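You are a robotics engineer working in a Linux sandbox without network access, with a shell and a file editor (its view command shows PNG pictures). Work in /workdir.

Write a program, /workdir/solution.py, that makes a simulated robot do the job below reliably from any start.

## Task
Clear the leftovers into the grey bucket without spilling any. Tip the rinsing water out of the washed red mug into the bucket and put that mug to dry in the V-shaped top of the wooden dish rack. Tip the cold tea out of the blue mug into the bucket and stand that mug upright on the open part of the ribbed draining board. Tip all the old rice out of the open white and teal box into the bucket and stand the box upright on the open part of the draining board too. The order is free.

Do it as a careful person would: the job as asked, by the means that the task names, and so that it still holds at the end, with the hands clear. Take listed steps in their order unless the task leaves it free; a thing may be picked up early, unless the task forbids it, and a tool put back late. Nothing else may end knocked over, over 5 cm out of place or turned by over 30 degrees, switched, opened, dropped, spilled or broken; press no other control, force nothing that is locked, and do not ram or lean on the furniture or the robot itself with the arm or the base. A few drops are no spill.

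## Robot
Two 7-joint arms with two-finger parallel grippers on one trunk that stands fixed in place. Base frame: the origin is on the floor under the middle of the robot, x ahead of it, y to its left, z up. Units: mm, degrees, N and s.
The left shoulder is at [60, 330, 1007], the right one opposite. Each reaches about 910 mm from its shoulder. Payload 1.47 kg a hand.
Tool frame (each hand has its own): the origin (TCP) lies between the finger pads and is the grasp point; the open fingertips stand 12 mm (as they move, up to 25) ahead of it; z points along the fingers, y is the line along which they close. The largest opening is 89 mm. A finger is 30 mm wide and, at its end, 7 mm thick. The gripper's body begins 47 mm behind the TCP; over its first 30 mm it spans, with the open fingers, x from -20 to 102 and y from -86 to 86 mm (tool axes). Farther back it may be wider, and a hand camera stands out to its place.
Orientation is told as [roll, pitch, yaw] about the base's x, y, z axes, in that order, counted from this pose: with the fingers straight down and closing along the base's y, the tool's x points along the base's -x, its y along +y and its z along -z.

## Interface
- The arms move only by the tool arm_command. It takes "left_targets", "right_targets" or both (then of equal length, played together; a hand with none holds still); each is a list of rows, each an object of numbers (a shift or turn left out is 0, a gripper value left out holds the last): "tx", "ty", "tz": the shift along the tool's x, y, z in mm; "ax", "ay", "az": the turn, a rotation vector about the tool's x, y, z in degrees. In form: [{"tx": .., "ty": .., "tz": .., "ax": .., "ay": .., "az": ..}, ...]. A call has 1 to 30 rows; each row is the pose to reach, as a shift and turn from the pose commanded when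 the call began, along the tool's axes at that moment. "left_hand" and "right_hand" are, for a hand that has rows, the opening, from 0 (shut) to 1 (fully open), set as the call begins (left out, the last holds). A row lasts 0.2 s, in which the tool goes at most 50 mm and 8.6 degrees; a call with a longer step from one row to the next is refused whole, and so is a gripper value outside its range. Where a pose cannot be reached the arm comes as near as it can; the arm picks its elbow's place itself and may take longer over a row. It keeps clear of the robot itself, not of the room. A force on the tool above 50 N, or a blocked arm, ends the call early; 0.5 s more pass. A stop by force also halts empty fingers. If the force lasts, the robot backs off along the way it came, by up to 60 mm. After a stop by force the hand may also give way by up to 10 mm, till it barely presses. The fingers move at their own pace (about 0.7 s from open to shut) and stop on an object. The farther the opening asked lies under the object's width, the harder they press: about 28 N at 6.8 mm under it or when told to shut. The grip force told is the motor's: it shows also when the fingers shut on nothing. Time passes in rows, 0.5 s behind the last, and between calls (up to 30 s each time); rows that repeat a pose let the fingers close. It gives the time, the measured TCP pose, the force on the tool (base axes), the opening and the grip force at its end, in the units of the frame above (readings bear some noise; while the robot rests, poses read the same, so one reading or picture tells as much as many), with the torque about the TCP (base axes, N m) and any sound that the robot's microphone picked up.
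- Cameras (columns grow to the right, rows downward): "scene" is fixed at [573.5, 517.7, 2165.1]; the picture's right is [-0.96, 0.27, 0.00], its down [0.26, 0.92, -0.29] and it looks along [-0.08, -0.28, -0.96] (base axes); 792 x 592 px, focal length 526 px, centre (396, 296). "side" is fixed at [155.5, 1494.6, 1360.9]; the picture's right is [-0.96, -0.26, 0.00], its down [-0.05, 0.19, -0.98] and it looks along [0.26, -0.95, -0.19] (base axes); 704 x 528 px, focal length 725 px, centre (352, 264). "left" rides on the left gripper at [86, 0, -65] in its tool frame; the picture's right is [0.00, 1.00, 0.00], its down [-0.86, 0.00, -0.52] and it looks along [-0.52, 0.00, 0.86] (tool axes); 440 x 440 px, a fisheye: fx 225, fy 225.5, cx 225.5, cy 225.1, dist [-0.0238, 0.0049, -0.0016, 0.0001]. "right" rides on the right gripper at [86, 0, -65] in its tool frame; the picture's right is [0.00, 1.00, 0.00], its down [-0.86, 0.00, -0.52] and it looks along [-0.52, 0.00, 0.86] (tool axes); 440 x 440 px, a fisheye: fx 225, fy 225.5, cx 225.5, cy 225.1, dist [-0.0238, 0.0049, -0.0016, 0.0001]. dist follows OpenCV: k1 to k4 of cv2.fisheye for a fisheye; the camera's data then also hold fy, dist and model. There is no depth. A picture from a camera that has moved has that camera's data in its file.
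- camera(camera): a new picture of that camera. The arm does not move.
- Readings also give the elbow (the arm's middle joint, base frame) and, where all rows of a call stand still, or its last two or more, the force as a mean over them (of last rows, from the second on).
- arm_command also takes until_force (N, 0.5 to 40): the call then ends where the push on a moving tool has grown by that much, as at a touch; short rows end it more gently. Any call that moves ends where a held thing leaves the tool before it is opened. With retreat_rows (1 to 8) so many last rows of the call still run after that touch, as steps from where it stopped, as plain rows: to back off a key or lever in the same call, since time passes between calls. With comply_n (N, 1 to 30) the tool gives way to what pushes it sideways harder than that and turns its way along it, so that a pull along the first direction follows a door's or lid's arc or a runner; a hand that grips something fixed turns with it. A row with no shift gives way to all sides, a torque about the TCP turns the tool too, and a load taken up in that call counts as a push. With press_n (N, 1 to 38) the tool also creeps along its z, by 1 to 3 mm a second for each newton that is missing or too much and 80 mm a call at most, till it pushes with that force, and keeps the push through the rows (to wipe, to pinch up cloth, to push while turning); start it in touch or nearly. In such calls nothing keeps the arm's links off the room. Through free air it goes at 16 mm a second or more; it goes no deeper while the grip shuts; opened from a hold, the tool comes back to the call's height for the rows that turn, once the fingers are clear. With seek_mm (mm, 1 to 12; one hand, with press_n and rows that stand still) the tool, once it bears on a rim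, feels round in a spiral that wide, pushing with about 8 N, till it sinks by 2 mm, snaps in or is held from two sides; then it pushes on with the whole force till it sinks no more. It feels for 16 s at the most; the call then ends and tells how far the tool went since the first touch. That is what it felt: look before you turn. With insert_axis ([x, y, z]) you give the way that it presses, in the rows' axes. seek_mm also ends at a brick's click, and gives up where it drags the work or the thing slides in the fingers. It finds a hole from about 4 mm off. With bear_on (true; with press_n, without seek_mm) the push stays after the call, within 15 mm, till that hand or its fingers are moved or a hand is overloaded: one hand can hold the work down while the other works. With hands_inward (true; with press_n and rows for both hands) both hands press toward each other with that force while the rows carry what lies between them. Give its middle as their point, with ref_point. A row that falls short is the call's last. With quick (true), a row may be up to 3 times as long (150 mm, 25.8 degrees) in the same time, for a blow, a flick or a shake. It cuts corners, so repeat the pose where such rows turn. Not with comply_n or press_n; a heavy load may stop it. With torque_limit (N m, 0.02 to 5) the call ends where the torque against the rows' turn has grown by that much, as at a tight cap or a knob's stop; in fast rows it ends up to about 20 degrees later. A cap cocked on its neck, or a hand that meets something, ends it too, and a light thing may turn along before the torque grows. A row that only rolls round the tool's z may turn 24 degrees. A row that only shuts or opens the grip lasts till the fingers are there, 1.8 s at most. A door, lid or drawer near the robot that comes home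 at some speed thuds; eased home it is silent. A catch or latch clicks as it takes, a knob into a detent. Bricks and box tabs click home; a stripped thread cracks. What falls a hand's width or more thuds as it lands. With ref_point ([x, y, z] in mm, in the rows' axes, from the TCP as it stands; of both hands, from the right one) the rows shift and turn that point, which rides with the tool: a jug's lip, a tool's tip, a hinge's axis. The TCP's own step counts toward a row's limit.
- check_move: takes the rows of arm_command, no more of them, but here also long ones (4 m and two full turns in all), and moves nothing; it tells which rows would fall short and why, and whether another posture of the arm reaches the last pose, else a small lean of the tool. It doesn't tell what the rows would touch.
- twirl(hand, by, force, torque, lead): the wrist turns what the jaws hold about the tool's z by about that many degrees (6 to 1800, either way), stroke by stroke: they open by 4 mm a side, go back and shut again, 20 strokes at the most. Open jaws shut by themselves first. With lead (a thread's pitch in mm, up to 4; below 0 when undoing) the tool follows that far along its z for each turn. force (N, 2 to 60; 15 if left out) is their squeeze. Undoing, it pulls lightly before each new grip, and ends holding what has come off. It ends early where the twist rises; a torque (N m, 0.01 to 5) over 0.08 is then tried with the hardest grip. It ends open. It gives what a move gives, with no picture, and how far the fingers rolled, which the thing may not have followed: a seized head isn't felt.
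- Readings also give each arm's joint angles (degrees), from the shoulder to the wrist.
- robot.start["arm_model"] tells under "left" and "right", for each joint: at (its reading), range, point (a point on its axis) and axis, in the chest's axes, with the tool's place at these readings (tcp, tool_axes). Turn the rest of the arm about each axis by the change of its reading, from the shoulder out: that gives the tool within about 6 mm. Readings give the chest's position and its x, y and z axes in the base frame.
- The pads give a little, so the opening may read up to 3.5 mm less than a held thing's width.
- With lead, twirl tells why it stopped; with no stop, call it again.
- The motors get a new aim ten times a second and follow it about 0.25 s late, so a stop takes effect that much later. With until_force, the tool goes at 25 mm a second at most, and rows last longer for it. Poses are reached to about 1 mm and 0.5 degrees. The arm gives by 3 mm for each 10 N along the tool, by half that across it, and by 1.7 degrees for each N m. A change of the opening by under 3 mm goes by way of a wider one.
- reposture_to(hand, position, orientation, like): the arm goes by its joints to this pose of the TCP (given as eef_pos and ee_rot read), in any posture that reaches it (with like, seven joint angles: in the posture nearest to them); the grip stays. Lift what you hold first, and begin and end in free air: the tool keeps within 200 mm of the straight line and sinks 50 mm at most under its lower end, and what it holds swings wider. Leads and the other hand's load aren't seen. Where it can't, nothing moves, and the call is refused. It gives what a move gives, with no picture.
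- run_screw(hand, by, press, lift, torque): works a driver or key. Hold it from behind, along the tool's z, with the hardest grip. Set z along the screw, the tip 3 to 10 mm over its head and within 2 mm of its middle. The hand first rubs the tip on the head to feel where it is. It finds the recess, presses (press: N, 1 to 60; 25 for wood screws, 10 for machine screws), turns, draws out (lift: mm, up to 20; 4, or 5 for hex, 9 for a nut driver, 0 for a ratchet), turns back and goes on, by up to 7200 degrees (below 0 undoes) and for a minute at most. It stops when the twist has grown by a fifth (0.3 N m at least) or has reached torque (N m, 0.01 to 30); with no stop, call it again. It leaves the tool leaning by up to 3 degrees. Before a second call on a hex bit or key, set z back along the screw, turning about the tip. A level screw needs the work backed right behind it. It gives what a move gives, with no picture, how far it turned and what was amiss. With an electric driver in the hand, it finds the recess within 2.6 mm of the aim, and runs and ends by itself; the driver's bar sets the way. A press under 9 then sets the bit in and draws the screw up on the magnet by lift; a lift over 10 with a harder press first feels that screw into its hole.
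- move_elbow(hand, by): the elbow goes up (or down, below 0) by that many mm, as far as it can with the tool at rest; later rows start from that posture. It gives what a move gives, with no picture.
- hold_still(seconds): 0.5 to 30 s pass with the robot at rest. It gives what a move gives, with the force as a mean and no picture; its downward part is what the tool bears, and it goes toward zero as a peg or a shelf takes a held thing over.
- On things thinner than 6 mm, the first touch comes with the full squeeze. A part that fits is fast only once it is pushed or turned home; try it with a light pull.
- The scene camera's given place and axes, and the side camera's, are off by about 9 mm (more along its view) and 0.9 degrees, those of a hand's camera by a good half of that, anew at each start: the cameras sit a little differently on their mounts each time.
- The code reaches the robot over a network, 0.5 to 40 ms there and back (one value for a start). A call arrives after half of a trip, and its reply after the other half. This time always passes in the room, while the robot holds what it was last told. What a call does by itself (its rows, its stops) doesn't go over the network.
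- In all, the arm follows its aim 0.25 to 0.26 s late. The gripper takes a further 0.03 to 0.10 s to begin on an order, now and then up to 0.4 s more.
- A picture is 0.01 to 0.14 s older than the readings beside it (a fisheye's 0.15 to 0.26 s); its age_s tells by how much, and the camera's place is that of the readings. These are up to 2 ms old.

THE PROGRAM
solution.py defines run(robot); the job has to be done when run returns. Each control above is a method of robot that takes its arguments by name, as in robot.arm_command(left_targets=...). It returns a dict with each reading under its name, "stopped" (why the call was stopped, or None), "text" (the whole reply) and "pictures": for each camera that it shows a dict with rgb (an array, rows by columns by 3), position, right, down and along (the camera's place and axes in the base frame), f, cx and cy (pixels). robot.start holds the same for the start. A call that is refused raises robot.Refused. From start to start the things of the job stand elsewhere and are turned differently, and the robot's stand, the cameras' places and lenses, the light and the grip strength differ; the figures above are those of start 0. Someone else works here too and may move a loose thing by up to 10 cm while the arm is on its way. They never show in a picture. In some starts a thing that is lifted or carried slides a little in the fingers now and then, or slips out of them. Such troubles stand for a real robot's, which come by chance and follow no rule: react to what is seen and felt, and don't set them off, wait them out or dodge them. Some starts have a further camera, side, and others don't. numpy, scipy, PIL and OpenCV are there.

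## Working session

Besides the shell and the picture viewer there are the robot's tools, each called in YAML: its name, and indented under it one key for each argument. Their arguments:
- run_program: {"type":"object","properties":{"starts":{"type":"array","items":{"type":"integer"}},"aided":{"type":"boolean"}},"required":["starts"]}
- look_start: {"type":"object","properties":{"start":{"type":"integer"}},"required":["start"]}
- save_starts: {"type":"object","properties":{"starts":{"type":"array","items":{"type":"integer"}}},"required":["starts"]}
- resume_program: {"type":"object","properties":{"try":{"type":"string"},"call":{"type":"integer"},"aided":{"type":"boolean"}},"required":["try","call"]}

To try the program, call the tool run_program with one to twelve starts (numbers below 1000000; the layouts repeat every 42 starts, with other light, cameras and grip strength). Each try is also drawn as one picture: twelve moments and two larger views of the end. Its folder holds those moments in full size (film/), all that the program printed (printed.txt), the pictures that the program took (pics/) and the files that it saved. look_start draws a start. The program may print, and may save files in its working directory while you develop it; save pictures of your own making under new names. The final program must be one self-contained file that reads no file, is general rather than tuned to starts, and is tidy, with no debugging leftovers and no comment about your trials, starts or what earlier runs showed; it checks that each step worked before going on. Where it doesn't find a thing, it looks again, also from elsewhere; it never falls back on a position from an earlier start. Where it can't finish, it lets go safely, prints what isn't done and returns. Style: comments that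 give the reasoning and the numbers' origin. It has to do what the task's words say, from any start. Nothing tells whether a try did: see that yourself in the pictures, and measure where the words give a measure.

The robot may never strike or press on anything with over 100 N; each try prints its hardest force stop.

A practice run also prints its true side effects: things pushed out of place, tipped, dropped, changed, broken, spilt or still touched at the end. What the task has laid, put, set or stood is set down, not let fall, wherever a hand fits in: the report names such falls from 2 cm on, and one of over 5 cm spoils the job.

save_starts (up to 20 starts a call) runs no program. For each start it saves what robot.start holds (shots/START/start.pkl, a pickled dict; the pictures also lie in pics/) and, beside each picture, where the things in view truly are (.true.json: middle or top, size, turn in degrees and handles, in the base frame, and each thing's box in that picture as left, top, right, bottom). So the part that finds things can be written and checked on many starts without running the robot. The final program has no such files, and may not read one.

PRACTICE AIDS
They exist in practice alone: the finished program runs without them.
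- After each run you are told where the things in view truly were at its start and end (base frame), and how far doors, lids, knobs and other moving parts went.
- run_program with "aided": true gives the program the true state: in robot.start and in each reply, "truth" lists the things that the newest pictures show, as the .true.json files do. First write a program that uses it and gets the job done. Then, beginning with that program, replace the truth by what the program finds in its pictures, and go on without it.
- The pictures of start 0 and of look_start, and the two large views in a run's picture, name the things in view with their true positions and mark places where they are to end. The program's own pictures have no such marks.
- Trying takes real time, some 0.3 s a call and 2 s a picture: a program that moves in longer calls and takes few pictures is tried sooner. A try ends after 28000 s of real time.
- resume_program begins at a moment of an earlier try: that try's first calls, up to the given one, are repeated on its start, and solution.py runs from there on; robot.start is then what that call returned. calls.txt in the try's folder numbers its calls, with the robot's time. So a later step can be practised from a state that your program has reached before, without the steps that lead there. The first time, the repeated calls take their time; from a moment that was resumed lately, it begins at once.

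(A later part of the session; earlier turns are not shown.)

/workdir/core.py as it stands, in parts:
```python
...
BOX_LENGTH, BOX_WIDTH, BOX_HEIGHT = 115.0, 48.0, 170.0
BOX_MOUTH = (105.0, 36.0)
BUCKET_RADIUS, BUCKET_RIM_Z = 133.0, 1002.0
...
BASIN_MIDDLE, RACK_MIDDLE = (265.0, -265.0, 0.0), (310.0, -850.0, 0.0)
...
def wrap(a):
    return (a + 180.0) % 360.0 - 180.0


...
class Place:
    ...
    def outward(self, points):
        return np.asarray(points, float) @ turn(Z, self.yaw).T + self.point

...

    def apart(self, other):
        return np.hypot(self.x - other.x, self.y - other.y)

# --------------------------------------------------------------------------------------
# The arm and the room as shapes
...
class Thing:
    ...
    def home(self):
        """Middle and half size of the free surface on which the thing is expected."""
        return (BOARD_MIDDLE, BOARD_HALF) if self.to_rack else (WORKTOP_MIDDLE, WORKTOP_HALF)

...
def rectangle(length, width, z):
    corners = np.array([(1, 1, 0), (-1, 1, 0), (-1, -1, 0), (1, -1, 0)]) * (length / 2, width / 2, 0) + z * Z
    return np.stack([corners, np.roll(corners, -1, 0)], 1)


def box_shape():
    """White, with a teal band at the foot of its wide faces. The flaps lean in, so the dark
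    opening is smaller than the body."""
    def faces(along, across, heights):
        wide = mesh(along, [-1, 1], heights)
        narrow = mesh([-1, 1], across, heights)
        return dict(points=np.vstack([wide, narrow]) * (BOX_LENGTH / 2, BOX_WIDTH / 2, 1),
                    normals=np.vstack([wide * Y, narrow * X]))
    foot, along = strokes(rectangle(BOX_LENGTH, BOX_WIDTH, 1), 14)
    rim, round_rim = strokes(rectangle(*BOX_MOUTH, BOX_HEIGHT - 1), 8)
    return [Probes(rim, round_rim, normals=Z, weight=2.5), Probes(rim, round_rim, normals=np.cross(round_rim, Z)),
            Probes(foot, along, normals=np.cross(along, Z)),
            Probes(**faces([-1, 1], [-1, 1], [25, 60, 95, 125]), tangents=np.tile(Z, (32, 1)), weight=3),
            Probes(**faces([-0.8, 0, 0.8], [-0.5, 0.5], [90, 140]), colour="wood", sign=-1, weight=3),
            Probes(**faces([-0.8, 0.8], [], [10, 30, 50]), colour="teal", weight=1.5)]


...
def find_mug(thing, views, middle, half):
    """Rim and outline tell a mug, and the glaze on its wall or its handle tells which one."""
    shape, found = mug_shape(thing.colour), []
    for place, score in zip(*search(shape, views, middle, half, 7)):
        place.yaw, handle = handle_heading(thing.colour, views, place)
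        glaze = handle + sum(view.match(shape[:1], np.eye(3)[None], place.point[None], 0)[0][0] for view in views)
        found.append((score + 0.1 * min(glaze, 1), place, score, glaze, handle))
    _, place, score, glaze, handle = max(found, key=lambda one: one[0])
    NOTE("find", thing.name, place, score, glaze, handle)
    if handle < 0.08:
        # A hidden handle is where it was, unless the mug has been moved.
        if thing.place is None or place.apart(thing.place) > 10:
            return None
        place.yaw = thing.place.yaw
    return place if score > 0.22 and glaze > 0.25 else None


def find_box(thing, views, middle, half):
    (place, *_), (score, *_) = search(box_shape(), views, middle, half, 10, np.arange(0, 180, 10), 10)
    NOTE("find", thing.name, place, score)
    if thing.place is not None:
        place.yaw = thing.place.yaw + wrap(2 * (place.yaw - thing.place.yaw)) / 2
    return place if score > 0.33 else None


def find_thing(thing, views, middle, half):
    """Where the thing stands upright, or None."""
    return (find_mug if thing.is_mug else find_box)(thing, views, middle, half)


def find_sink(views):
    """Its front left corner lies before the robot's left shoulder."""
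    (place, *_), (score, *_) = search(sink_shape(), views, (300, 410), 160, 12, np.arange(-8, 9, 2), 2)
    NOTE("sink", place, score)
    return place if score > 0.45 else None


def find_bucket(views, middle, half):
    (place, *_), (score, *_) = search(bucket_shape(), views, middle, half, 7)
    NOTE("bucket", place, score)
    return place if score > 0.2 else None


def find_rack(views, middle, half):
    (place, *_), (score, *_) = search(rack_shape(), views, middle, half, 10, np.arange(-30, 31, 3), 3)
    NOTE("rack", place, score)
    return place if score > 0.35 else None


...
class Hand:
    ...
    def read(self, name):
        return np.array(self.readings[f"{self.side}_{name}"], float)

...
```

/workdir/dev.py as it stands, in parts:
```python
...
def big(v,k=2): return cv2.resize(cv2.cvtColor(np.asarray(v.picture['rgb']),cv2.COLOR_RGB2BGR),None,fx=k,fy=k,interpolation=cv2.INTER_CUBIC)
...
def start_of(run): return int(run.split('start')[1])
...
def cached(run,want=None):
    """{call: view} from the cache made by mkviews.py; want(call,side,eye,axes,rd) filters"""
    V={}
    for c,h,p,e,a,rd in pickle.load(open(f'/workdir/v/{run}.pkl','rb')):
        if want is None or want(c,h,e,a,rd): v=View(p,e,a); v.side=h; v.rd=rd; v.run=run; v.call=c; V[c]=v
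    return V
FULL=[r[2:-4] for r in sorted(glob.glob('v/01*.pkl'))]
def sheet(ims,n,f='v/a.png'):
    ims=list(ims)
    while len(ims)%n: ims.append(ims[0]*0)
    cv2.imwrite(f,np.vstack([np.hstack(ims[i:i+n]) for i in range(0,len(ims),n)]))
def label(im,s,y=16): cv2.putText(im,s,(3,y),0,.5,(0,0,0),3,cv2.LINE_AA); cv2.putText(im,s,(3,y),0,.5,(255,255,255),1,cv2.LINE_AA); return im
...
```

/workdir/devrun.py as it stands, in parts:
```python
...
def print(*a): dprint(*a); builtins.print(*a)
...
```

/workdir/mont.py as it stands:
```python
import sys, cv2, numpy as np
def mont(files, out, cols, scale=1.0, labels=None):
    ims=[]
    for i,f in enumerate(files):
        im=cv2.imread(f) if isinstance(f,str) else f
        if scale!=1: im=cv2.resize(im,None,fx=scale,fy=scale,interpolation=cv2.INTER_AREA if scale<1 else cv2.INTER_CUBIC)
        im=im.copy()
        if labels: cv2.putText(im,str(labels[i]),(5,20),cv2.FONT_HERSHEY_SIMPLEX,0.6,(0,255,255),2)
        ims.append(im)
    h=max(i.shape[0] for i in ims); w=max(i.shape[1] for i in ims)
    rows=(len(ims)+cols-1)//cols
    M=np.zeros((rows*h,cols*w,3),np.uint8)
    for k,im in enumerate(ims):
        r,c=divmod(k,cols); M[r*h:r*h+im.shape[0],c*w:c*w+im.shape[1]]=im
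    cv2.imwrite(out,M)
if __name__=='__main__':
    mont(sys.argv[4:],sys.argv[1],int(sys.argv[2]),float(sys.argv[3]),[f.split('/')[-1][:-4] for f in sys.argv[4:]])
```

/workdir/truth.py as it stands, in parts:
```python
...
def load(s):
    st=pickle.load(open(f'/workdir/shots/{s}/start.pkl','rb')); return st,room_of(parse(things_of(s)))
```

```bash
cd /workdir; cat src/e_act.py src/f_job.py
```

```text
# --------------------------------------------------------------------------------------
# Driving an arm
# --------------------------------------------------------------------------------------

FINGERS_DOWN = np.diag([-1.0, 1.0, -1.0])     # the pose from which readings count their angles
FULL_OPENING, PINCH_OPENING = 89.0, 32.0


class Stopped(Exception):
    """A move ended before its last row."""


class Hand:
    """One arm with its gripper and camera. Both hands share the latest readings."""

    def __init__(self, robot, side, readings):
        self.robot, self.side, self.readings = robot, side, readings
        self.arm = Arm(robot.start, side)
        self.camera_shift = np.zeros(3)
        self.trail = []       # the waypoints that it has gone through since it last hopped

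    def read(self, name):
        return np.array(self.readings[f"{self.side}_{name}"], float)

    @property
    def q(self):
        return self.read("joint angles")

    @property
    def tcp(self):
        return self.read("eef_pos")

    @property
    def axes(self):
        return Rotation.from_euler("xyz", self.read("ee_rot"), degrees=True).as_matrix() @ FINGERS_DOWN

    @property
    def pose(self):
        """The measured pose, with its angles counted on from those of the last waypoint."""
        last, axes = self.trail[-1], self.axes
        lean = np.degrees(np.arccos(np.clip(-axes[2, 2], -1, 1)))
        heading = np.degrees(np.arctan2(axes[1, 2], axes[0, 2]))
        if lean < 5:
            heading, lean = last[3], last[4]
        rest = tool_axes(np.r_[0, 0, 0, heading, lean, 0]).T @ axes
        angles = np.array([heading, lean, np.degrees(np.arctan2(rest[1, 0], rest[0, 0]))])
        return np.r_[self.tcp, last[3:] + wrap(angles - last[3:])]

    def call(self, control, **arguments):
        reply = getattr(self.robot, control)(**arguments)
        self.readings.update(reply)
        return reply["stopped"]

    def rows(self, poses, **options):
        """Plays the poses, one to a row. They are counted from the measured pose, so the
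        arm's sag does not add up from call to call."""
        tcp, axes = self.tcp, self.axes
        shifts = (poses[:, :3] - tcp) @ axes
        turns = Rotation.from_matrix(axes.T @ tool_axes(poses)).as_rotvec(degrees=True)
        options[f"{self.side}_targets"] = [dict(zip(("tx", "ty", "tz", "ax", "ay", "az"), row.tolist()))
                                           for row in np.hstack([shifts, turns])]
        return self.call("arm_command", **options)

    def follow(self, waypoints, speed=170.0, rate=32.0, **options):
        """Goes through the waypoints, easing in and out of every leg so that nothing slops.
        speed (mm/s) and rate (degrees/s) are the peaks, 1.5 times the means."""
        for end in waypoints:
            start = self.trail[-1]
            seconds = 1.5 * max(np.linalg.norm(end[:3] - start[:3]) / speed, leg_turn(start, end) / rate)
            parts = int(seconds // 5.4) + 1
            t = np.linspace(0, 1, int(seconds / parts / 0.2) + 3)[1:]
            for part in range(parts):
                share = (part + np.r_[t * t * (3 - 2 * t), 1]) / parts
                why = self.rows(start + share[:30, None] * (end - start), **options)
                if why or np.linalg.norm(self.tcp - start[:3] - share[-1] * (end - start)[:3]) > 12:
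                    self.trail.append(self.pose)
                    raise Stopped(why or "the arm has left its path")
            self.trail.append(end)

    def hop(self, goal):
        """Goes to a posture along the straight line in joint space, in stages so short that
        the arm has no other way to take."""
        start = self.q
        stages = int(np.abs((goal - start) * (1, 1, 1, 1, 0.7, 0.7, 0.35)).max() // 35) + 1
        for share in np.arange(1, stages + 1) / stages:
            q = start + share * (goal - start)
            tcp, tool = self.arm.forward(q[None])[:2]
            angles = Rotation.from_matrix(tool[0] @ FINGERS_DOWN).as_euler("xyz", degrees=True)
            why = self.call("reposture_to", hand=self.side, position=tcp[0].tolist(),
                            orientation=angles.tolist(), like=q.tolist())
            if why:
                raise Stopped(why)

    def grip(self, opening):
        """Five rows give the fingers time for their whole stroke."""
        self.call("arm_command", **{f"{self.side}_targets": [{}] * 5,
                                    f"{self.side}_hand": min(opening / FULL_OPENING, 1.0)})

    def touch_down(self, pose):
        """Lowers the load till it stands. It may have slid in the fingers, so the search
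        begins 30 mm over the planned height; 3 N are well above the noise of the force."""
        self.follow([raised(pose, 30)], speed=100)
        for _ in range(2):
            why = self.rows(np.array([raised(self.trail[-1], -1.5 * row) for row in range(1, 23)]), until_force=3.0)
            self.trail.append(np.r_[self.tcp, pose[3:]])
            if why:
                return
        raise Stopped("there is nothing to set it on")

    def look(self):
        """A picture is up to 0.26 s old, so the arm rests first."""
        self.call("hold_still", seconds=0.6)
        picture = self.robot.camera(camera=self.side)["pictures"][self.side]
        axes = self.axes @ CAMERA_AXES
        return View(picture, self.tcp + self.axes @ CAMERA_PLACE + axes @ self.camera_shift, axes)


# --------------------------------------------------------------------------------------
# The job
# --------------------------------------------------------------------------------------

# Postures in which the hands stay 300 mm over the worktop and between them see all of it.
# They rest close to their shoulders, out of each other's way.
REST = {"left": np.array([-35, -55, 0, 119, 0, 101, 0.0]), "right": np.array([10, -55, 0, 119, 0, 101, 0.0])}
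SURVEY = [("left", (-45, -41, 0, 110, 0, 77, 0)), ("right", (38, -28, 0, 102, 0, 80, 0)),
          ("right", (22, -13, 0, 89, 0, 86, 0)), ("right", (8, -49, 0, 125, 0, 56, 0)), ("right", REST["right"]),
          ("left", (25, -41, 0, 110, 0, 84, 0)), ("left", (-10, -28, 0, 102, 0, 74, 0)), ("left", REST["left"])]
MOST_TRIES = 9        # for each thing; a regrasp, or finding it moved, takes one


class Job:
    def __init__(self, robot):
        readings = dict(robot.start)
        self.robot = robot
        self.hands = {side: Hand(robot, side, readings) for side in ("left", "right")}
        self.room = Room([Thing("red mug", "right", "red", is_mug=True, to_rack=True),
                          Thing("blue mug", "left", "blue", is_mug=True),
                          Thing("rice box", "left", "teal", is_mug=False)])

    def other(self, hand):
        return self.hands["left" if hand.side == "right" else "right"]

    def planner(self, hand, least_margin=0.0):
        other = self.other(hand)
        centres, radii = other.arm.balls(other.q[None])[:2]
        return Planner(hand.arm, self.room, (centres[0], radii), least_margin)

    def go(self, hand, posture):
        if np.abs(hand.q - posture).max() < 5:
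            return hand.hop(posture)
        route = self.planner(hand).route(hand.q, posture)
        if route is None:
            raise Stopped("the arm has no free way")
        for via in route:
            hand.hop(via)

    def rest(self, hand):
        if np.abs(hand.q - REST[hand.side]).max() > 10:
            self.go(hand, REST[hand.side])

    def survey(self):
        """Finds the sink, the bucket and the rack, which all planning needs, and then the
        things. If one of the three is missed, the round is made again a little aside."""
        room, views = self.room, {"left": [], "right": []}
        for aside in (0, 8, -8):
            for side, posture in SURVEY:
                self.hands[side].hop(np.add(posture, (aside, 0, 0, 0, 0, aside / 2, 0)))
                views[side].append(self.hands[side].look())
            for side, hand in self.hands.items():
                change = camera_shift([view.picture for view in views[side]]) - hand.camera_shift
                hand.camera_shift += change
                for view in views[side]:
                    view.eye = view.eye + view.axes @ change
            every = views["left"] + views["right"]
            room.sink = find_sink(every)
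            if room.sink:
                room.bucket = find_bucket(every, room.sink.outward(BASIN_MIDDLE), 110)
                room.rack = find_rack(views["right"], room.sink.outward(RACK_MIDDLE), 130)
            if room.sink and room.bucket and room.rack:
                for thing in room.things:
                    thing.place = find_thing(thing, views[thing.hand], room.sink.outward([*thing.home[0], 0]), 250)
                return True
        return False

    def seek(self, hand, target, find):
        """Looks down on the target from one place after another, till find gives something."""
        views = []
        for _ in range(3):
            posture = self.planner(hand, 0.3).viewpoint(target, hand.q, [view.eye for view in views])
            if posture is None:
                break
            self.go(hand, posture)
            views.append(hand.look())
            found = find(views)
            if found:
                return found
        return None

    def locate(self, thing, near=None):
        """Looks for a thing where it should be, and then on all the surfaces it may be on."""
        homes = [self.room.sink.outward([*middle, 0]) for middle in (thing.home[0], BOARD_MIDDLE)]
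        place = None
        for spot in ([] if near is None else [near]) + homes[:1 if thing.to_rack else 2]:
            place = place or self.seek(self.hands[thing.hand], np.r_[spot[:2], COUNTER_Z + thing.height],
                                       lambda views: find_thing(thing, views, spot, 220))
        thing.place = place

    def plan(self, things):
        """The first of the things that can be done in one hold, else one that can be set down
        for a better hold. Narrow plans are taken only if there are no others."""
        for least_margin in (0.12, 0.0):
            for way in (Planner.direct, Planner.regrasp):
                for thing in things:
                    hand = self.hands[thing.hand]
                    plan = way(self.planner(hand, least_margin), thing, hand.q)
                    if plan:
                        return thing, plan
        return things[0], None

    def holds(self, thing, plan):
        """By the opening; the pads give by up to 3.5 mm."""
        width = self.hands[thing.hand].read("grip_width")
        return 1.2 < width < 14 if pinches(plan.hold) else thing.width - 9 < width < thing.width + 5

    def take(self, thing, plan):
        """Takes the thing if it is still where it was seen; someone may have moved it."""
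        hand, planned = self.hands[thing.hand], thing.place
        self.go(hand, plan.posture)
        hand.trail = [plan.stages["take"][0]]
        seen = find_thing(thing, [hand.look()], planned.point, 130)
        if seen is None or seen.apart(planned) > 12 or abs(wrap(seen.yaw - planned.yaw)) > (12 if thing.is_mug else 5):
            print(f"The {thing.name} is not where it was.")
            thing.place = seen or planned
            self.locate(thing, thing.place.point)
            return False
        thing.place = seen
        if thing.is_mug:
            # A mug is round, so the hand need not follow a small turn.
            plan.hold[4] += wrap(seen.yaw - planned.yaw)
            seen = Place(seen.x, seen.y, planned.yaw)
        for stage in list(plan.stages)[:2]:
            plan.stages[stage] = carried_along(plan.stages[stage], planned, seen)
        standoff, grasp = plan.stages.pop("take")
        if pinches(plan.hold):
            hand.grip(PINCH_OPENING)
        hand.follow([standoff], speed=60)
        hand.follow([grasp], speed=40, until_force=6.0)
        hand.grip(0)
        if not self.holds(thing, plan):
            raise Stopped("the fingers have not closed on it")
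        return True

    def replan(self, thing, plan, stages):
        """New waypoints for what is left to do, from where the hand is."""
        hand = self.hands[thing.hand]
        ways = Candidates(hand.q[None], hand.trail[-1][None], plan.hold[None])
        new = self.planner(hand).choose(thing, ways, stages)
        if new is None:
            raise Stopped("there is no way on in this hold")
        plan.stages = new.stages

    def look_past(self, thing, plan):
        """A view of what the held thing leaves free."""
        hand = self.hands[thing.hand]
        return hand.look().without(in_hand(thing.points * 1.15, plan.hold[None])[0] @ hand.axes.T + hand.tcp)

    def carry(self, thing, plan):
        """Plays the stages. The bucket and the rack are loose, so they are looked at again
        when the hand is over them."""
        hand, room = self.hands[thing.hand], self.room
        while True:
            stages = tuple(plan.stages)
            stage, path = stages[0], plan.stages.pop(stages[0])
            if stage in ("stand", "lay"):
                return self.set_down(thing, plan, path[1])
            hand.follow(path[1:], speed=100 if stage in ("lift", "hoist") else 170, rate=20 if stage == "tip" else 32)
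            NOTE("stage", stage)
            if stage == "tip":
                hand.call("hold_still", seconds=3.0)
            if not self.holds(thing, plan):
                raise Stopped("it has slipped out")
            if stage == "tip":
                thing.emptied = True
            if stage == "to_bucket":
                bucket = find_bucket([self.look_past(thing, plan)], room.bucket.point, 110)
                if bucket and bucket.apart(room.bucket) > 15:
                    room.bucket = bucket
                    self.replan(thing, plan, stages)
            if stage == "to_rack":
                rack = find_rack([self.look_past(thing, plan)], room.rack.point, 110)
                if rack and (rack.apart(room.rack) > 15 or abs(rack.yaw - room.rack.yaw) > 4):
                    room.rack = rack
                    self.replan(thing, plan, stages)

    def set_down(self, thing, plan, pose):
        """Sets the thing down, lets go and draws the hand back along its fingers."""
        hand = self.hands[thing.hand]
        hand.touch_down(pose)
        NOTE("down", hand.tcp - pose[:3])
        if abs(wrap(pose[5] - plan.hold[1])) > 90:
            # In the V the fingers open only as far as they must, and clear of the slats.
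            thing.place = None
            hand.follow([raised(hand.trail[-1], 3)])
            hand.grip(thing.width + 6)
        else:
            foot = pose[:3] + level(pose[3]) * plan.hold[2]
            thing.place = Place(foot[0], foot[1], pose[3] + plan.hold[4])
            hand.grip(PINCH_OPENING if pinches(plan.hold) else FULL_OPENING)
        hand.follow([backed_off(hand.trail[-1], STANDOFF)], speed=70)
        hand.grip(FULL_OPENING)

    def give_up(self, thing, plan):
        """After a stop. What is still held goes back the way it came, which is known to be free."""
        hand = self.hands[thing.hand]
        last = hand.tcp
        if len(hand.trail) > 3 and self.holds(thing, plan):
            grasp = hand.trail[2]
            hand.follow(hand.trail[-2:2:-1])
            self.set_down(thing, plan, grasp)
            last = thing.place.point
        elif hand.trail:
            hand.grip(PINCH_OPENING if pinches(plan.hold) else FULL_OPENING)
            hand.follow([backed_off(hand.pose, STANDOFF)], speed=70)
            hand.grip(FULL_OPENING)
        self.locate(thing, last)

    def inspect(self, thing):
        """Sees whether the thing is where it is to end."""
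        hand, room = self.hands[thing.hand], self.room
        if thing.to_rack and thing.place is None:
            seat = room.rack.outward([-60, *SEAT])
            thing.done = thing.emptied and bool(self.seek(hand, seat, lambda views: lies_in_rack(thing, views, room.rack)))
            return
        self.locate(thing, thing.place.point)
        if thing.place and thing.emptied and not thing.to_rack:
            foot = room.sink.inward(thing.place.outward(thing.points[thing.points[:, 2] == 0]))
            thing.done = bool((np.abs(foot[:, :2] - BOARD_MIDDLE) < BOARD_HALF + 6).all())

    def attempt(self, things):
        hand = self.hands[things[0].hand]
        self.rest(self.other(hand))
        for thing in things:
            if thing.place is None:
                thing.tries += 1
                self.locate(thing)
        things = [thing for thing in things if thing.place]
        if not things:
            return
        thing, plan = self.plan(things)
        thing.tries += 1
        if plan is None:
            print(f"No way to take the {thing.name} was found.")
            thing.tries += 2
            return self.locate(thing, thing.place.point)
        NOTE("plan", thing.name, plan.hold, plan.merit, list(plan.stages))
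        hand.trail = []
        try:
            if self.take(thing, plan):
                self.carry(thing, plan)
            else:
                return
        except (Stopped, self.robot.Refused) as why:
            print(f"Stopped with the {thing.name}: {why}")
            return self.give_up(thing, plan)
        self.inspect(thing)

    def work(self):
        """The red mug goes first, as it stands on the board that the others need."""
        for side in ("right", "left"):
            while things := [thing for thing in self.room.things
                             if thing.hand == side and not thing.done and thing.tries < MOST_TRIES]:
                try:
                    self.attempt(things)
                except (Stopped, self.robot.Refused) as why:
                    print(f"Stopped: {why}")
                    things[0].tries += 1
            self.rest(self.hands[side])


def run(robot):
    job = Job(robot)
    try:
        if job.survey():
            job.work()
        else:
            print("The sink, the bucket or the rack was not found.")
    except (Stopped, robot.Refused) as why:
        print(f"Stopped: {why}")
    for thing in job.room.things:
        print(f"The {thing.name} is " + ("emptied and in its place." if thing.done else
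                                         "emptied but not in its place." if thing.emptied else "not emptied."))
```

```bash
cd /workdir; cat dev.py; echo ------; cat devrun.py; echo -----; cat mkviews.py; echo -----; cat bench.py; echo ----; cat held.py; ls runs v | head -80
```

```text
import pickle,glob,numpy as np,cv2
from truth import *
from mont import mont
np.set_printoptions(precision=1,suppress=True,linewidth=200)
def shots(run):
    """[(side, picture, readings)] of hand pictures in a run"""
    log=pickle.load(open(f'/workdir/runs/{run}/log.pkl','rb')); rd={}; out=[]
    for i,(t,k,o) in enumerate(log):
        rd.update(o)
        for h in ('left','right'):
            if h in o.get('pictures',{}): out.append((h,o['pictures'][h],dict(rd,call=i)))
    return out
def tool(rd,h): return np.array(rd[h+'_eef_pos'],float),Rotation.from_euler('xyz',rd[h+'_ee_rot'],degrees=True).as_matrix()@FINGERS_DOWN
def cam_axes(p): return np.array([p[k] for k in ('right','down','along')],float).T
def views_of(run,base='tcp',ncal=None):
    S=shots(run); sh={}
    for h in ('left','right'):
        P=[p for k,p,rd in S if k==h and rd[h+'_grip_width']>87]
        sh[h]=camera_shift(P[:ncal])
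    V=[]
    for h,p,rd in S:
        tcp,ax=tool(rd,h); A=cam_axes(p)
        v=View(p,(tcp+ax@CAMERA_PLACE if base=='tcp' else np.array(p['position']))+A@sh[h],A); v.side=h; v.rd=rd; V.append(v)
    return V,sh
def big(v,k=2): return cv2.resize(cv2.cvtColor(np.asarray(v.picture['rgb']),cv2.COLOR_RGB2BGR),None,fx=k,fy=k,interpolation=cv2.INTER_CUBIC)
def px(v,P,k=1):
    c=v.project(np.asarray(P,float)); return (np.stack([c.real,c.imag],-1)+0.5)*k-0.5
def line(im,v,P,col=(0,255,0),k=2,n=12):
    P=np.asarray(P,float); Q=np.concatenate([np.linspace(a,b,n) for a,b in zip(P[:-1],P[1:])])
    cv2.polylines(im,[np.round(px(v,Q,k)*16).astype(np.int32)],False,col,1,cv2.LINE_AA,4)
def dots(im,v,P,col=(0,255,0),k=2,r=1):
    for u in px(v,P,k): cv2.circle(im,tuple(np.round(u*16).astype(int).tolist()),r*16,col,-1,cv2.LINE_AA,4)
def crop(im,v,P,k,half):
    u=px(v,P,k); return cv2.getRectSubPix(im,(2*half,2*half),(float(u[0]),float(u[1])))
def show(v,shape,axes,origin,k=2,im=None):
    im=big(v,k) if im is None else im
    for p in shape:
        P=p.points@axes.T+origin
        if p.normals is not None: P=P[((v.eye-P)*(p.normals@axes.T)).sum(1)>0]
        if len(P): dots(im,v,P,(0,255,0) if not p.colour else (0,255,255) if p.sign>0 else (255,0,255),k)
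    return im
RUNS=[r[5:] for r in sorted(glob.glob('runs/009*'))]
def start_of(run): return int(run.split('start')[1])
import os
def all_views(extra=True):
    """[(start, room, [(picture, eye, axes, side)])], cached"""
    if not os.path.exists('v/views.pkl'):
        D=[]
        for run in RUNS:
            V,sh=views_of(run); D.append((start_of(run),[(v.picture,v.eye,v.axes,v.side) for v in V]))
        pickle.dump(D,open('v/views.pkl','wb'))
    for s,L in pickle.load(open('v/views.pkl','rb')):
        V=[]
        for p,e,a,h in L: v=View(p,e,a); v.side=h; V.append(v)
        yield s,load(s)[1],V
def run_views(run):
    """{call: view} of a full run, calibrated from its survey"""
    S=shots(run)[2:]; sh={h:camera_shift([p for k,p,rd in S[:8] if k==h]) for h in ('left','right')}; V={}
    for h,p,rd in S:
        tcp,ax=tool(rd,h); A=ax@CAMERA_AXES; v=View(p,tcp+ax@CAMERA_PLACE+A@sh[h],A); v.side=h; v.rd=rd; V[rd['call']]=v
    return V
def cmap(v):
    m=colour_maps(np.asarray(v.picture['rgb'])); C=np.array([(0,0,255),(255,0,0),(200,255,0),(0,140,200),(200,200,200),(60,0,60)])
    return np.clip(m@C,0,255).astype(np.uint8)
def cached(run,want=None):
    """{call: view} from the cache made by mkviews.py; want(call,side,eye,axes,rd) filters"""
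    V={}
    for c,h,p,e,a,rd in pickle.load(open(f'/workdir/v/{run}.pkl','rb')):
        if want is None or want(c,h,e,a,rd): v=View(p,e,a); v.side=h; v.rd=rd; v.run=run; v.call=c; V[c]=v
    return V
FULL=[r[2:-4] for r in sorted(glob.glob('v/01*.pkl'))]
def sheet(ims,n,f='v/a.png'):
    ims=list(ims)
    while len(ims)%n: ims.append(ims[0]*0)
    cv2.imwrite(f,np.vstack([np.hstack(ims[i:i+n]) for i in range(0,len(ims),n)]))
def label(im,s,y=16): cv2.putText(im,s,(3,y),0,.5,(0,0,0),3,cv2.LINE_AA); cv2.putText(im,s,(3,y),0,.5,(255,255,255),1,cv2.LINE_AA); return im
from scipy.optimize import least_squares
def tri(obs,x0):
    """obs: [(view, pixel x, pixel y)] in native pixels"""
    def f(x): return np.concatenate([px(v,np.array(x))-(a,b) for v,a,b in obs])
    r=least_squares(f,np.array(x0,float),diff_step=1e-3); return r.x,r.fun
def rays(v,step=2):
    r,c=np.mgrid[0:440:step,0:440:step]; p=v.picture; u=np.stack([(c-p['cx'])/p['f'],(r-p['cy'])/p['fy']],-1).reshape(-1,1,2)
    td=np.linalg.norm(u,axis=-1)[:,0]; th=td.copy(); k=p['dist']
    for _ in range(6): th=td/(1+k[0]*th**2+k[1]*th**4+k[2]*th**6+k[3]*th**8)
    d=np.column_stack([u[:,0]/np.maximum(td,1e-9)[:,None]*np.sin(th)[:,None],np.cos(th)])
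    return d@v.axes.T,r.shape
def march(v,f,k=2):
    d,sh=rays(v); t=np.full(len(d),40.)
    for _ in range(60): t=np.minimum(t+np.maximum(f(v.eye+t[:,None]*d),0),2000)
    t=cv2.resize(t.reshape(sh).astype(np.float32),None,fx=2*k,fy=2*k,interpolation=cv2.INTER_NEAREST)
    e=(cv2.dilate(t,np.ones((2,2)))-cv2.erode(t,np.ones((2,2))))>t*0.06
    im=big(v,k); im[e]=(0,255,0); return im
------

import pickle,traceback
np.set_printoptions(precision=1,suppress=True,linewidth=220)
import builtins
_f=[]
def dprint(*a):
    if not _f: _f.append(open('dev.txt','w'))
    builtins.print(*a,file=_f[0],flush=True)
def print(*a): dprint(*a); builtins.print(*a)
class Logged:
    def __init__(s,robot): s._r=robot; s.start=robot.start; s.Refused=robot.Refused; s.log=[('start',None,robot.start)]; s.T={}; s.rd=dict(robot.start); s.see(robot.start)
    def see(s,o):
        used=[]
        for t in sorted(o.get('truth',[]),key=lambda t:min([np.linalg.norm(np.array(t.get('centre',[0,0,0]))-v[0]) for v in s.T.values()] or [0])):
            n=t['name']; c=np.array(t.get('centre',t.get('top',[0,0,0])))
            if n=='mug':
                n='red' if c[1]<100 and 'red' not in s.T else 'blue' if c[1]>100 and 'blue' not in s.T else min([k for k in ('red','blue') if k in s.T and k not in used] or ['red'],key=lambda k:np.linalg.norm(s.T[k][0]-c)); used.append(n)
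            elif n not in('fragrant rice box','bucket','dish rack') or (n=='dish rack' and 'top' not in t): continue
            if n in s.T:
                c0,y0,t0=s.T[n]; held=any(s.rd[h+'_grip_force']>5 and np.linalg.norm(np.array(s.rd[h+'_eef_pos'])-c)<130 for h in('left','right'))
                if not held and (np.linalg.norm(c-c0)>3 or abs(wrap(t.get('yaw',0)-y0))>4): dprint('  [moved]',len(s.log)-1,n,c0,y0,t0,'->',c,t.get('yaw'),t.get('tilt'),'L',s.rd['left_eef_pos'],'R',s.rd['right_eef_pos'])
            s.T[n]=(c,t.get('yaw',0),t.get('tilt'))
    def __getattr__(s,n):
        def f(**k):
            try: o=getattr(s._r,n)(**k)
            except s._r.Refused as e: print('REFUSED',n,e); raise
            s.log.append((n,k,o)); s.rd.update(o); s.see(o)
            if o.get('stopped') and 'as much as was asked' not in o['stopped']: dprint('  [stopped]',len(s.log)-1,n,o['stopped'])
            for l in o.get('text','').split('\n'):
                if 'sound' in l.lower() or 'heard' in l.lower() or 'microphone' in l.lower(): dprint('  [sound]',len(s.log)-1,l)
            return o
        return f
_run=run
def run(robot):
    global NOTE
    robot=Logged(robot)
    def NOTE(*a):
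        dprint(len(robot.log)-1,f"t{robot.rd['time_s']:.0f}",*[f'({x.x:.1f},{x.y:.1f},{x.yaw:.1f})' if isinstance(x,Place) else f'{x:.2f}' if isinstance(x,(float,np.floating)) else x for x in a],*([robot.rd['left_grip_width'],robot.rd['right_grip_width']] if a[0] in('stage','down') else []))
    try: _run(robot)
    except Exception: print(traceback.format_exc())
    finally: pickle.dump(robot.log,open('log.pkl','wb'))
-----
from dev import *
import sys
# cache of all hand views of full runs: (run, call, side, picture, eye, axes, readings)
for run in sorted(glob.glob('runs/01*')):
    run=run[5:]
    if os.path.exists(f'v/{run}.pkl'): continue
    V=run_views(run)
    pickle.dump([(c,v.side,v.picture,v.eye,v.axes,{k:x for k,x in v.rd.items() if k not in('pictures','text','arm_model')}) for c,v in V.items()],open(f'v/{run}.pkl','wb'))
-----
from dev import *
import sys,time
def cases(runs=None,absent=False):
    """(view, room, thing with true place or None) for views taken with an open hand"""
    for run in runs or FULL:
        st,room=load(start_of(run)); red,box,blue=room.things
        for c,v in cached(run).items():
            T=v.rd.get('truth',[]); P={}
            for x in T:
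                if x['name']=='fragrant rice box': P[box.name]=Place(*x['centre'][:2],x['yaw']) if x['tilt']<6 and x['foot_top_z'][0]<915 else None
                if x['name']=='mug' and x['tilt']<6 and x['foot_top_z'][0]<915:
                    p=np.array(x['centre'])-19*level(x['yaw']); p=Place(p[0],p[1],x['yaw'])
                    P[red.name if v.side=='right' and p.y<100 or c<33 and p.y<100 else blue.name]=p
            if v.rd[v.side+'_grip_force']>5: continue
            for t in room.things:
                if t.hand==v.side and absent:
                    for m in ([BOARD_MIDDLE] if t.to_rack else [BOARD_MIDDLE,WORKTOP_MIDDLE]):
                        p=room.sink.outward([*m,0]); p=Place(*p[:2]); u=v.project(p.outward(t.points))
                        if (not P.get(t.name) or P[t.name].apart(p)>300) and v.sample(v.usable,u[None])[0].mean()>0.85: yield v,room,t,p
                elif t.hand==v.side and P.get(t.name):
                    u=v.project(P[t.name].outward(t.points)); vis=v.sample(v.usable,u[None])[0].mean()
                    if vis>0.85 and np.linalg.norm(P[t.name].point-v.eye)<620: yield v,room,t,P[t.name]
if __name__=='__main__':
    import core; notes=[]; core.NOTE=lambda *a: notes.append(a)
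    rng=np.random.default_rng(0); R=[]; kind=sys.argv[1]; half=int(sys.argv[2]); t0=time.time()
    for v,room,t,p in cases():
        if kind not in t.name: continue
        t.place=None; f=core.find_thing(t,[v],p.point[:2]+rng.uniform(-1,1,2)*half*0.6,half); n=notes[-1]; g=n[2]; v.spread.clear()
        d=v.eye-p.point-Z*t.height; R.append((start_of(v.run),v.call,g.apart(p),abs(wrap((g.yaw-p.yaw)*(1 if t.is_mug else 2)))/(1 if t.is_mug else 2),n[3],n[4] if t.is_mug else 0,np.degrees(np.arctan2(np.hypot(*d[:2]),d[2])),np.linalg.norm(d),f is not None,n[5] if t.is_mug else 0))
    R=np.array(R); np.set_printoptions(precision=2); bad=(R[:,2]>9)|(R[:,3]>12)|(R[:,8]==0)
    print(kind,len(R),'bad',bad.sum(),'false',(bad&(R[:,8]>0)).sum(),'err',np.percentile(R[~bad,2:4],[50,95],axis=0).T.ravel(),'score',np.percentile(R[~bad,4],[0,5,25,50]),f'{(time.time()-t0)/len(R):.1f}s')
    for r in R[bad][:int(sys.argv[3])]: print('  s%d c%d err %.0f yaw %.0f score %.2f glaze %.2f sight %.0f dist %.0f found %d handle %.2f'%tuple(r))
    R=[]
    for v,room,t,p in cases(absent=True):
        if kind not in t.name: continue
        t.place=None; core.find_thing(t,[v],p.point,160); n=notes[-1]; R.append((start_of(v.run),v.call,n[3],n[4] if t.is_mug else 0)); v.spread.clear()
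    R=np.array(R); print('absent',len(R),np.percentile(R[:,2],[50,90,100]),[tuple(r.round(2).tolist()) for r in R[np.argsort(-R[:,2]-.1*R[:,3])[:6]]])
----
from dev import *
import sys
for run in sys.argv[1:]:
    log=pickle.load(open(f'runs/{run}/log.pkl','rb')); rd={}; last=None; print(run); line_=''
    for i,(t,k,o) in enumerate(log):
        rd.update(o)
        hs=[h for h in ('left','right') if rd[h+'_grip_force']>5]
        if not hs:
            if line_: print(line_); line_=''
            last=None; continue
        h=hs[0]; tcp,ax=tool(rd,h); T=[x for x in o.get('truth',[]) if x['name'] in('mug','fragrant rice box') and np.linalg.norm(np.array(x['centre'])-tcp)<170]
        if not T or t=='camera': continue
        x=min(T,key=lambda x:np.linalg.norm(np.array(x['centre'])-tcp)); c=(np.array(x['centre'])-tcp)@ax
        if last is None: line_=f" {h[0]} {x['name'][-3:]} c{i} {c.round()} w{rd[h+'_grip_width']} f{rd[h+'_grip_force']:.0f}"; c0=last=c
        elif np.linalg.norm(c-last)>4: line_+=f" |c{i} {(c-c0).round().astype(int)} t{x['tilt']} w{rd[h+'_grip_width']:.0f} z{tcp[2]:.0f}"; last=c
runs:
003_start10
004_start10
005_start19
006_start19
007_start19
008_start19
009_start0
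009_start11
009_start12
009_start17
009_start28
009_start5
009_start7
009_start8
010_start1
010_start2
010_start3
011_start0
011_start10
011_start11
011_start12
011_start4
011_start5
011_start6
011_start7
011_start8
011_start9
012_start0
013_start0
013_start5
014_start0
014_start5

v:
009_start11.png
010_start1.pkl
010_start2.pkl
010_start3.pkl
011_start0.pkl
011_start10.pkl
011_start11.pkl
011_start12.pkl
011_start4.pkl
011_start5.pkl
011_start6.pkl
011_start7.pkl
011_start8.pkl
011_start9.pkl
a.png
b.png
hops.npy
m1.png
m2.png
rackmap.npy
views.pkl
```

```bash
cd /workdir; cat truth.py; python3 - <<'E'
import re
p='src/d_see.py'; s=open(p).read()
s=s.replace("score > 0.22 and glaze","score > 0.18 and glaze").replace("score > 0.33 else","score > 0.29 else")
s=s.replace("(BOX_LENGTH / 2, BOX_WIDTH / 2, 1),","(BOX_FACES[0] / 2, BOX_FACES[1] / 2, 1),").replace("rectangle(BOX_LENGTH, BOX_WIDTH, 1)","rectangle(*BOX_FACES, 1)").replace("rectangle(*BOX_MOUTH, BOX_HEIGHT - 1)","rectangle(*BOX_MOUTH, BOX_HEIGHT + 1)")
open(p,'w').write(s)
p='src/a_head.py'; s=open(p).read()
s=s.replace("BOX_MOUTH = (105.0, 36.0)","BOX_FACES, BOX_MOUTH = (112.0, 45.0), (102.0, 34.0)     # between its edges as they show").replace("yaw)\n\n\n    def apart","yaw)\n\n    def apart")
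open(p,'w').write(s)
E
python3 build.py devrun.py
cat > sv.py <<'E'
from dev import *
import core,sys,time
notes=[]; core.NOTE=lambda *a: notes.append(a)
def err(a,b,k=1): return f"{a.apart(b):.0f}/{wrap((a.yaw-b.yaw)*k)/k:.0f}"
for run in FULL[int(sys.argv[1])::2]:
    st,room=load(start_of(run)); V=list(cached(run,lambda c,*a:c<33).values())[:8]; t0=time.time(); notes.clear()
    R=[v for v in V if v.side=='right']; L=[v for v in V if v.side=='left']
    core.find_sink(V); core.find_bucket(V,room.sink.outward(BASIN_MIDDLE),110); core.find_rack(R,room.sink.outward(RACK_MIDDLE),130)
    o=f"{run} "+' '.join(f"{n[0]} {err(n[1],p)} {n[2]:.2f}" for n,p in zip(notes,(room.sink,room.bucket,room.rack)))
    for t in room.things:
        p=t.place; t.place=None; f=core.find_thing(t,R if t.hand=='right' else L,room.sink.outward([*t.home[0],0]),250); n=notes[-1]
        o+=f" | {t.name[:4]} {err(n[2],p,1 if t.is_mug else 2)} "+' '.join(f'{x:.2f}' for x in n[3:])+('' if f else ' MISS')
    print(o,f'{time.time()-t0:.0f}s',flush=True)
E
cat both.sh; (python3 sv.py 0 > o1.txt & python3 sv.py 1 > o2.txt; wait); cat o1.txt o2.txt
```

```text
import pickle,json,glob,numpy as np
from core import *
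def things_of(s):
    seen={}
    for f in glob.glob(f'/workdir/shots/{s}/pics/*.true.json'):
        for t in json.load(open(f))['things']: seen[(t['name'],tuple(t.get('centre',t.get('top'))))]=t
    return list(seen.values())
def parse(T):
    D={}
    for t in T:
        n=t['name']
        if n=='mug':
            c=np.array(t['centre'])-19*level(t['yaw']); D['red mug' if c[1]<100 else 'blue mug']=Place(c[0],c[1],t['yaw'],t['foot_top_z'][0])
        if n=='fragrant rice box': D['rice box']=Place(*t['centre'][:2],t['yaw'])
        if n=='bucket': D['bucket']=Place(*t['centre'][:2])
        if n=='dish rack' and 'top' in t: D['rack']=Place(*t['top'][:2],t['yaw']+90-1.7)
        if n=='draining board': D['sink']=Place(t['top'][0]-243,t['top'][1]+575)
        if n=='tap spout': D['sink']=Place(t['centre'][0]-714+302,t['centre'][1]+10+410)
    return D
def room_of(D):
    things=[Thing('red mug','right','red',True,True),Thing('rice box','left','teal',False),Thing('blue mug','left','blue',True)]
    room=Room(things); room.sink,room.bucket,room.rack=D['sink'],D['bucket'],D['rack']
    for t in things: t.place=D[t.name]
    return room
def load(s):
    st=pickle.load(open(f'/workdir/shots/{s}/start.pkl','rb')); return st,room_of(parse(things_of(s)))
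export OMP_NUM_THREADS=1 OPENBLAS_NUM_THREADS=1
python3 $1 $(seq 0 15) > o1.txt 2>&1 &
python3 $1 $(seq 16 31) > o2.txt 2>&1; wait; cat o1.txt o2.txt
010_start1 sink 6/0 0.78 bucket 4/0 0.42 rack 4/-0 0.52 | red  4/1 0.51 4.93 2.96 | rice 1/0 0.52 | blue 0/0 0.36 2.17 2.05 41s
010_start3 sink 7/-0 0.74 bucket 5/0 0.40 rack 3/0 0.54 | red  2/-1 0.47 4.81 2.65 | rice 3/0 0.54 | blue 5/-0 0.43 3.19 2.37 35s
011_start10 sink 4/-0 0.80 bucket 9/0 0.43 rack 2/1 0.51 | red  2/-0 0.43 4.86 2.40 | rice 2/0 0.56 | blue 3/-2 0.47 2.16 2.11 34s
011_start12 sink 3/0 0.72 bucket 9/0 0.43 rack 2/0 0.55 | red  1/2 0.52 4.47 2.37 | rice 2/0 0.58 | blue 1/0 0.52 3.41 2.13 38s
011_start5 sink 8/0 0.73 bucket 5/0 0.41 rack 2/1 0.51 | red  5/2 0.46 3.36 0.81 | rice 2/0 0.50 | blue 4/2 0.44 2.52 1.74 39s
011_start7 sink 3/0 0.81 bucket 9/0 0.45 rack 2/0 0.51 | red  3/1 0.47 4.61 1.93 | rice 1/0 0.56 | blue 1/2 0.45 1.35 1.34 37s
011_start9 sink 5/0 0.77 bucket 7/0 0.41 rack 2/0 0.54 | red  3/3 0.53 4.76 2.35 | rice 3/1 0.55 | blue 3/-0 0.46 1.98 1.32 37s
010_start2 sink 5/0 0.77 bucket 5/0 0.41 rack 4/1 0.53 | red  5/0 0.47 3.91 1.65 | rice 2/0 0.57 | blue 3/2 0.44 2.31 2.14 36s
011_start0 sink 2/0 0.84 bucket 8/0 0.43 rack 1/1 0.56 | red  4/2 0.48 5.24 2.47 | rice 2/0 0.55 | blue 3/2 0.48 3.05 1.77 37s
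011_start11 sink 5/0 0.76 bucket 7/0 0.38 rack 4/0 0.52 | red  5/2 0.48 4.21 2.92 | rice 2/0 0.46 | blue 2/-0 0.49 2.49 1.59 34s
011_start4 sink 6/0 0.75 bucket 5/0 0.43 rack 1/1 0.52 | red  3/-0 0.46 4.00 2.52 | rice 3/0 0.53 | blue 3/2 0.44 1.52 1.31 38s
011_start6 sink 2/0 0.81 bucket 9/0 0.42 rack 3/1 0.53 | red  5/-1 0.47 5.13 2.19 | rice 3/0 0.56 | blue 1/1 0.46 1.44 1.42 36s
011_start8 sink 4/-0 0.77 bucket 8/0 0.44 rack 0/0 0.51 | red  5/0 0.44 3.80 2.58 | rice 5/-0 0.56 | blue 1/-2 0.47 1.91 1.75 36s
```

```bash
cd /workdir; cat > x1.py <<'E'
from dev import *
ims=[]
for run in FULL[:8]:
    for c,v in cached(run,lambda c,h,e,a,rd: rd[h+'_grip_force']>5).items():
        ims.append(label(big(v,1)[20:,:],f"{run[9:]} c{c} {v.side[0]} w{v.rd[v.side+'_grip_width']:.0f}"))
print(len(ims)); sheet(ims[:16],4)
E
python3 x1.py; grep -h plan runs/01[01]*/dev.txt | cut -c1-110
```

```text
31
32 t35 plan red mug [ 46. 180.   7.  76. 140.] -0.50 ['take', 'lift', 'to_bucket', 'tip', 'to_rack', 'lay']
154 t252 plan blue mug [ 46.   0.   4.  76. 180.] 0.38 ['take', 'lift', 'to_bucket', 'tip', 'right', 'to_board
183 t330 plan rice box [ 62.   0.  30. 139.   0.] 0.24 ['take', 'lift', 'to_bucket', 'tip', 'right', 'to_board
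31 t34 plan red mug [  0.   0.   0.  73. 180.] -0.81 ['take', 'hoist', 'shift', 'stand']
61 t121 plan red mug [ 46.   0.   7.  76. 220.] -0.18 ['take', 'lift', 'to_bucket', 'tip', 'to_rack', 'lay']
93 t196 plan blue mug [ 46.   0.   4.  76. 180.] 0.40 ['take', 'lift', 'to_bucket', 'tip', 'right', 'to_board'
123 t274 plan rice box [ 62.   0.  30. 139.   0.] 0.18 ['take', 'lift', 'to_bucket', 'tip', 'right', 'to_board
30 t31 plan red mug [  0. -90.  37.  75. 120.] -1.40 ['take', 'hoist', 'shift', 'stand']
50 t101 plan red mug [ 46.   0.   7.  76. 180.] -0.09 ['take', 'lift', 'to_bucket', 'tip', 'to_rack', 'lay']
93 t199 plan blue mug [ 46.   0.   4.  76. 180.] 0.41 ['take', 'lift', 'to_bucket', 'tip', 'right', 'to_board'
123 t275 plan rice box [ 70.   0.  30. 135.   0.] 0.13 ['take', 'lift', 'to_bucket', 'tip', 'right', 'to_board
136 t301 plan rice box [ 70.   0.  30. 135.   0.] 0.13 ['take', 'lift', 'to_bucket', 'tip', 'right', 'to_board
158 t345 plan rice box [ 62.   0.  30. 139.   0.] 0.20 ['take', 'lift', 'to_bucket', 'tip', 'right', 'to_board
30 t32 plan red mug [  0.   0.   0.  73. -40.] -1.07 ['take', 'hoist', 'shift', 'stand']
51 t106 plan red mug [ 46.   0.   7.  76. 190.] -0.27 ['take', 'lift', 'to_bucket', 'tip', 'to_rack', 'lay']
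87 t193 plan blue mug [46.  0.  4. 76. 15.] -0.06 ['take', 'lift', 'to_bucket', 'tip', 'right', 'to_board', 's
116 t272 plan rice box [ 62. 180.  30. 139.   0.] -0.47 ['take', 'lift', 'to_bucket', 'tip', 'right', 'to_boar
132 t300 plan rice box [ 70. 180.  30. 135.   0.] -0.90 ['take', 'lift', 'to_bucket', 'tip', 'right', 'to_boar
142 t330 plan rice box [ 62.   0.  30. 139.   0.] 0.23 ['take', 'lift', 'to_bucket', 'tip', 'right', 'to_board
154 t350 plan rice box [ 62. 180.  30. 139.   0.] -0.38 ['take', 'lift', 'to_bucket', 'tip', 'right', 'to_boar
157 t360 plan rice box [ 62. 180.  30. 139.   0.] -0.49 ['take', 'lift', 'to_bucket', 'tip', 'right', 'to_boar
164 t382 plan rice box [ 10.   0. -24. 136.   0.] -0.38 ['take', 'hoist', 'shift', 'stand']
173 t416 plan rice box [ 62.   0.  30. 139.   0.] 0.33 ['take', 'lift', 'to_bucket', 'tip', 'right', 'to_board
180 t429 plan rice box [ 62. 180.  30. 139. 180.] -0.49 ['take', 'lift', 'to_bucket', 'tip', 'right', 'to_boar
31 t34 plan red mug [  0.   0.   0.  73. 180.] -0.68 ['take', 'hoist', 'shift', 'stand']
57 t108 plan red mug [ 46.   0.   7.  76. 190.] -0.06 ['take', 'lift', 'to_bucket', 'tip', 'to_rack', 'lay']
92 t189 plan blue mug [46.  0.  4. 76.  0.] 0.38 ['take', 'lift', 'to_bucket', 'tip', 'right', 'to_board', 'st
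122 t267 plan rice box [ 62.   0.  30. 139.   0.] 0.21 ['take', 'lift', 'to_bucket', 'tip', 'right', 'to_board
131 t285 plan rice box [ 62.   0.  30. 139.   0.] 0.33 ['take', 'lift', 'to_bucket', 'tip', 'right', 'to_board
32 t33 plan red mug [ 0. 90. 37. 75.  0.] -1.41 ['take', 'hoist', 'shift', 'stand']
59 t114 plan red mug [ 46. 180.   7.  76. 180.] -0.28 ['take', 'lift', 'to_bucket', 'tip', 'to_rack', 'lay']
97 t205 plan blue mug [46.  0.  4. 76. 30.] 0.28 ['take', 'lift', 'to_bucket', 'tip', 'right', 'to_board', 'st
131 t284 plan rice box [ 62.   0.  30. 139.   0.] 0.23 ['take', 'lift', 'to_bucket', 'tip', 'right', 'to_board
30 t33 plan red mug [  0.   0.   0.  73. -20.] -0.67 ['take', 'hoist', 'shift', 'stand']
58 t111 plan red mug [ 46.   0.   7.  76. 170.] -0.08 ['take', 'lift', 'to_bucket', 'tip', 'to_rack', 'lay']
96 t199 plan blue mug [46.  0.  4. 76. 15.] 0.31 ['take', 'lift', 'to_bucket', 'tip', 'right', 'to_board', 'st
127 t281 plan rice box [ 62.   0.  30. 139.   0.] 0.23 ['take', 'lift', 'to_bucket', 'tip', 'right', 'to_board
31 t32 plan red mug [ 20.   0.   0.  73. -20.] -0.95 ['take', 'hoist', 'shift', 'stand']
54 t114 plan red mug [ 46.   0.   7.  76. 170.] -0.07 ['take', 'lift', 'to_bucket', 'tip', 'to_rack', 'lay']
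90 t195 plan blue mug [ 46.   0.   4.  76. 180.] 0.12 ['take', 'lift', 'to_bucket', 'tip', 'right', 'to_board'
121 t276 plan rice box [ 62.   0.  30. 139. 180.] -0.25 ['take', 'lift', 'to_bucket', 'tip', 'right', 'to_boar
31 t32 plan red mug [ 20.   0.   0.  73. 180.] -0.40 ['take', 'hoist', 'shift', 'stand']
51 t91 plan red mug [ 20.   0.   0.  73. 180.] -0.40 ['take', 'hoist', 'shift', 'stand']
69 t140 plan red mug [ 20.   0.   0.  73. 180.] -0.40 ['take', 'hoist', 'shift', 'stand']
88 t185 plan red mug [ 20.   0.   0.  73. 180.] -0.39 ['take', 'hoist', 'shift', 'stand']
109 t238 plan red mug [ 20.   0.   0.  73. 180.] -0.39 ['take', 'hoist', 'shift', 'stand']
129 t288 plan blue mug [ 46.   0.   4.  76. 180.] 0.12 ['take', 'lift', 'to_bucket', 'tip', 'right', 'to_board
159 t364 plan rice box [ 62.   0.  30. 139. 180.] -0.33 ['take', 'lift', 'to_bucket', 'tip', 'right', 'to_boar
31 t35 plan red mug [ 46.   0.   7.  76. 210.] -0.20 ['take', 'lift', 'to_bucket', 'tip', 'to_rack', 'lay']
71 t154 plan blue mug [ 46.   0.   4.  76. 200.] -0.22 ['take', 'lift', 'to_bucket', 'tip', 'right', 'to_board
102 t237 plan rice box [ 62.   0.  30. 139.   0.] -0.03 ['take', 'lift', 'to_bucket', 'tip', 'right', 'to_boar
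```

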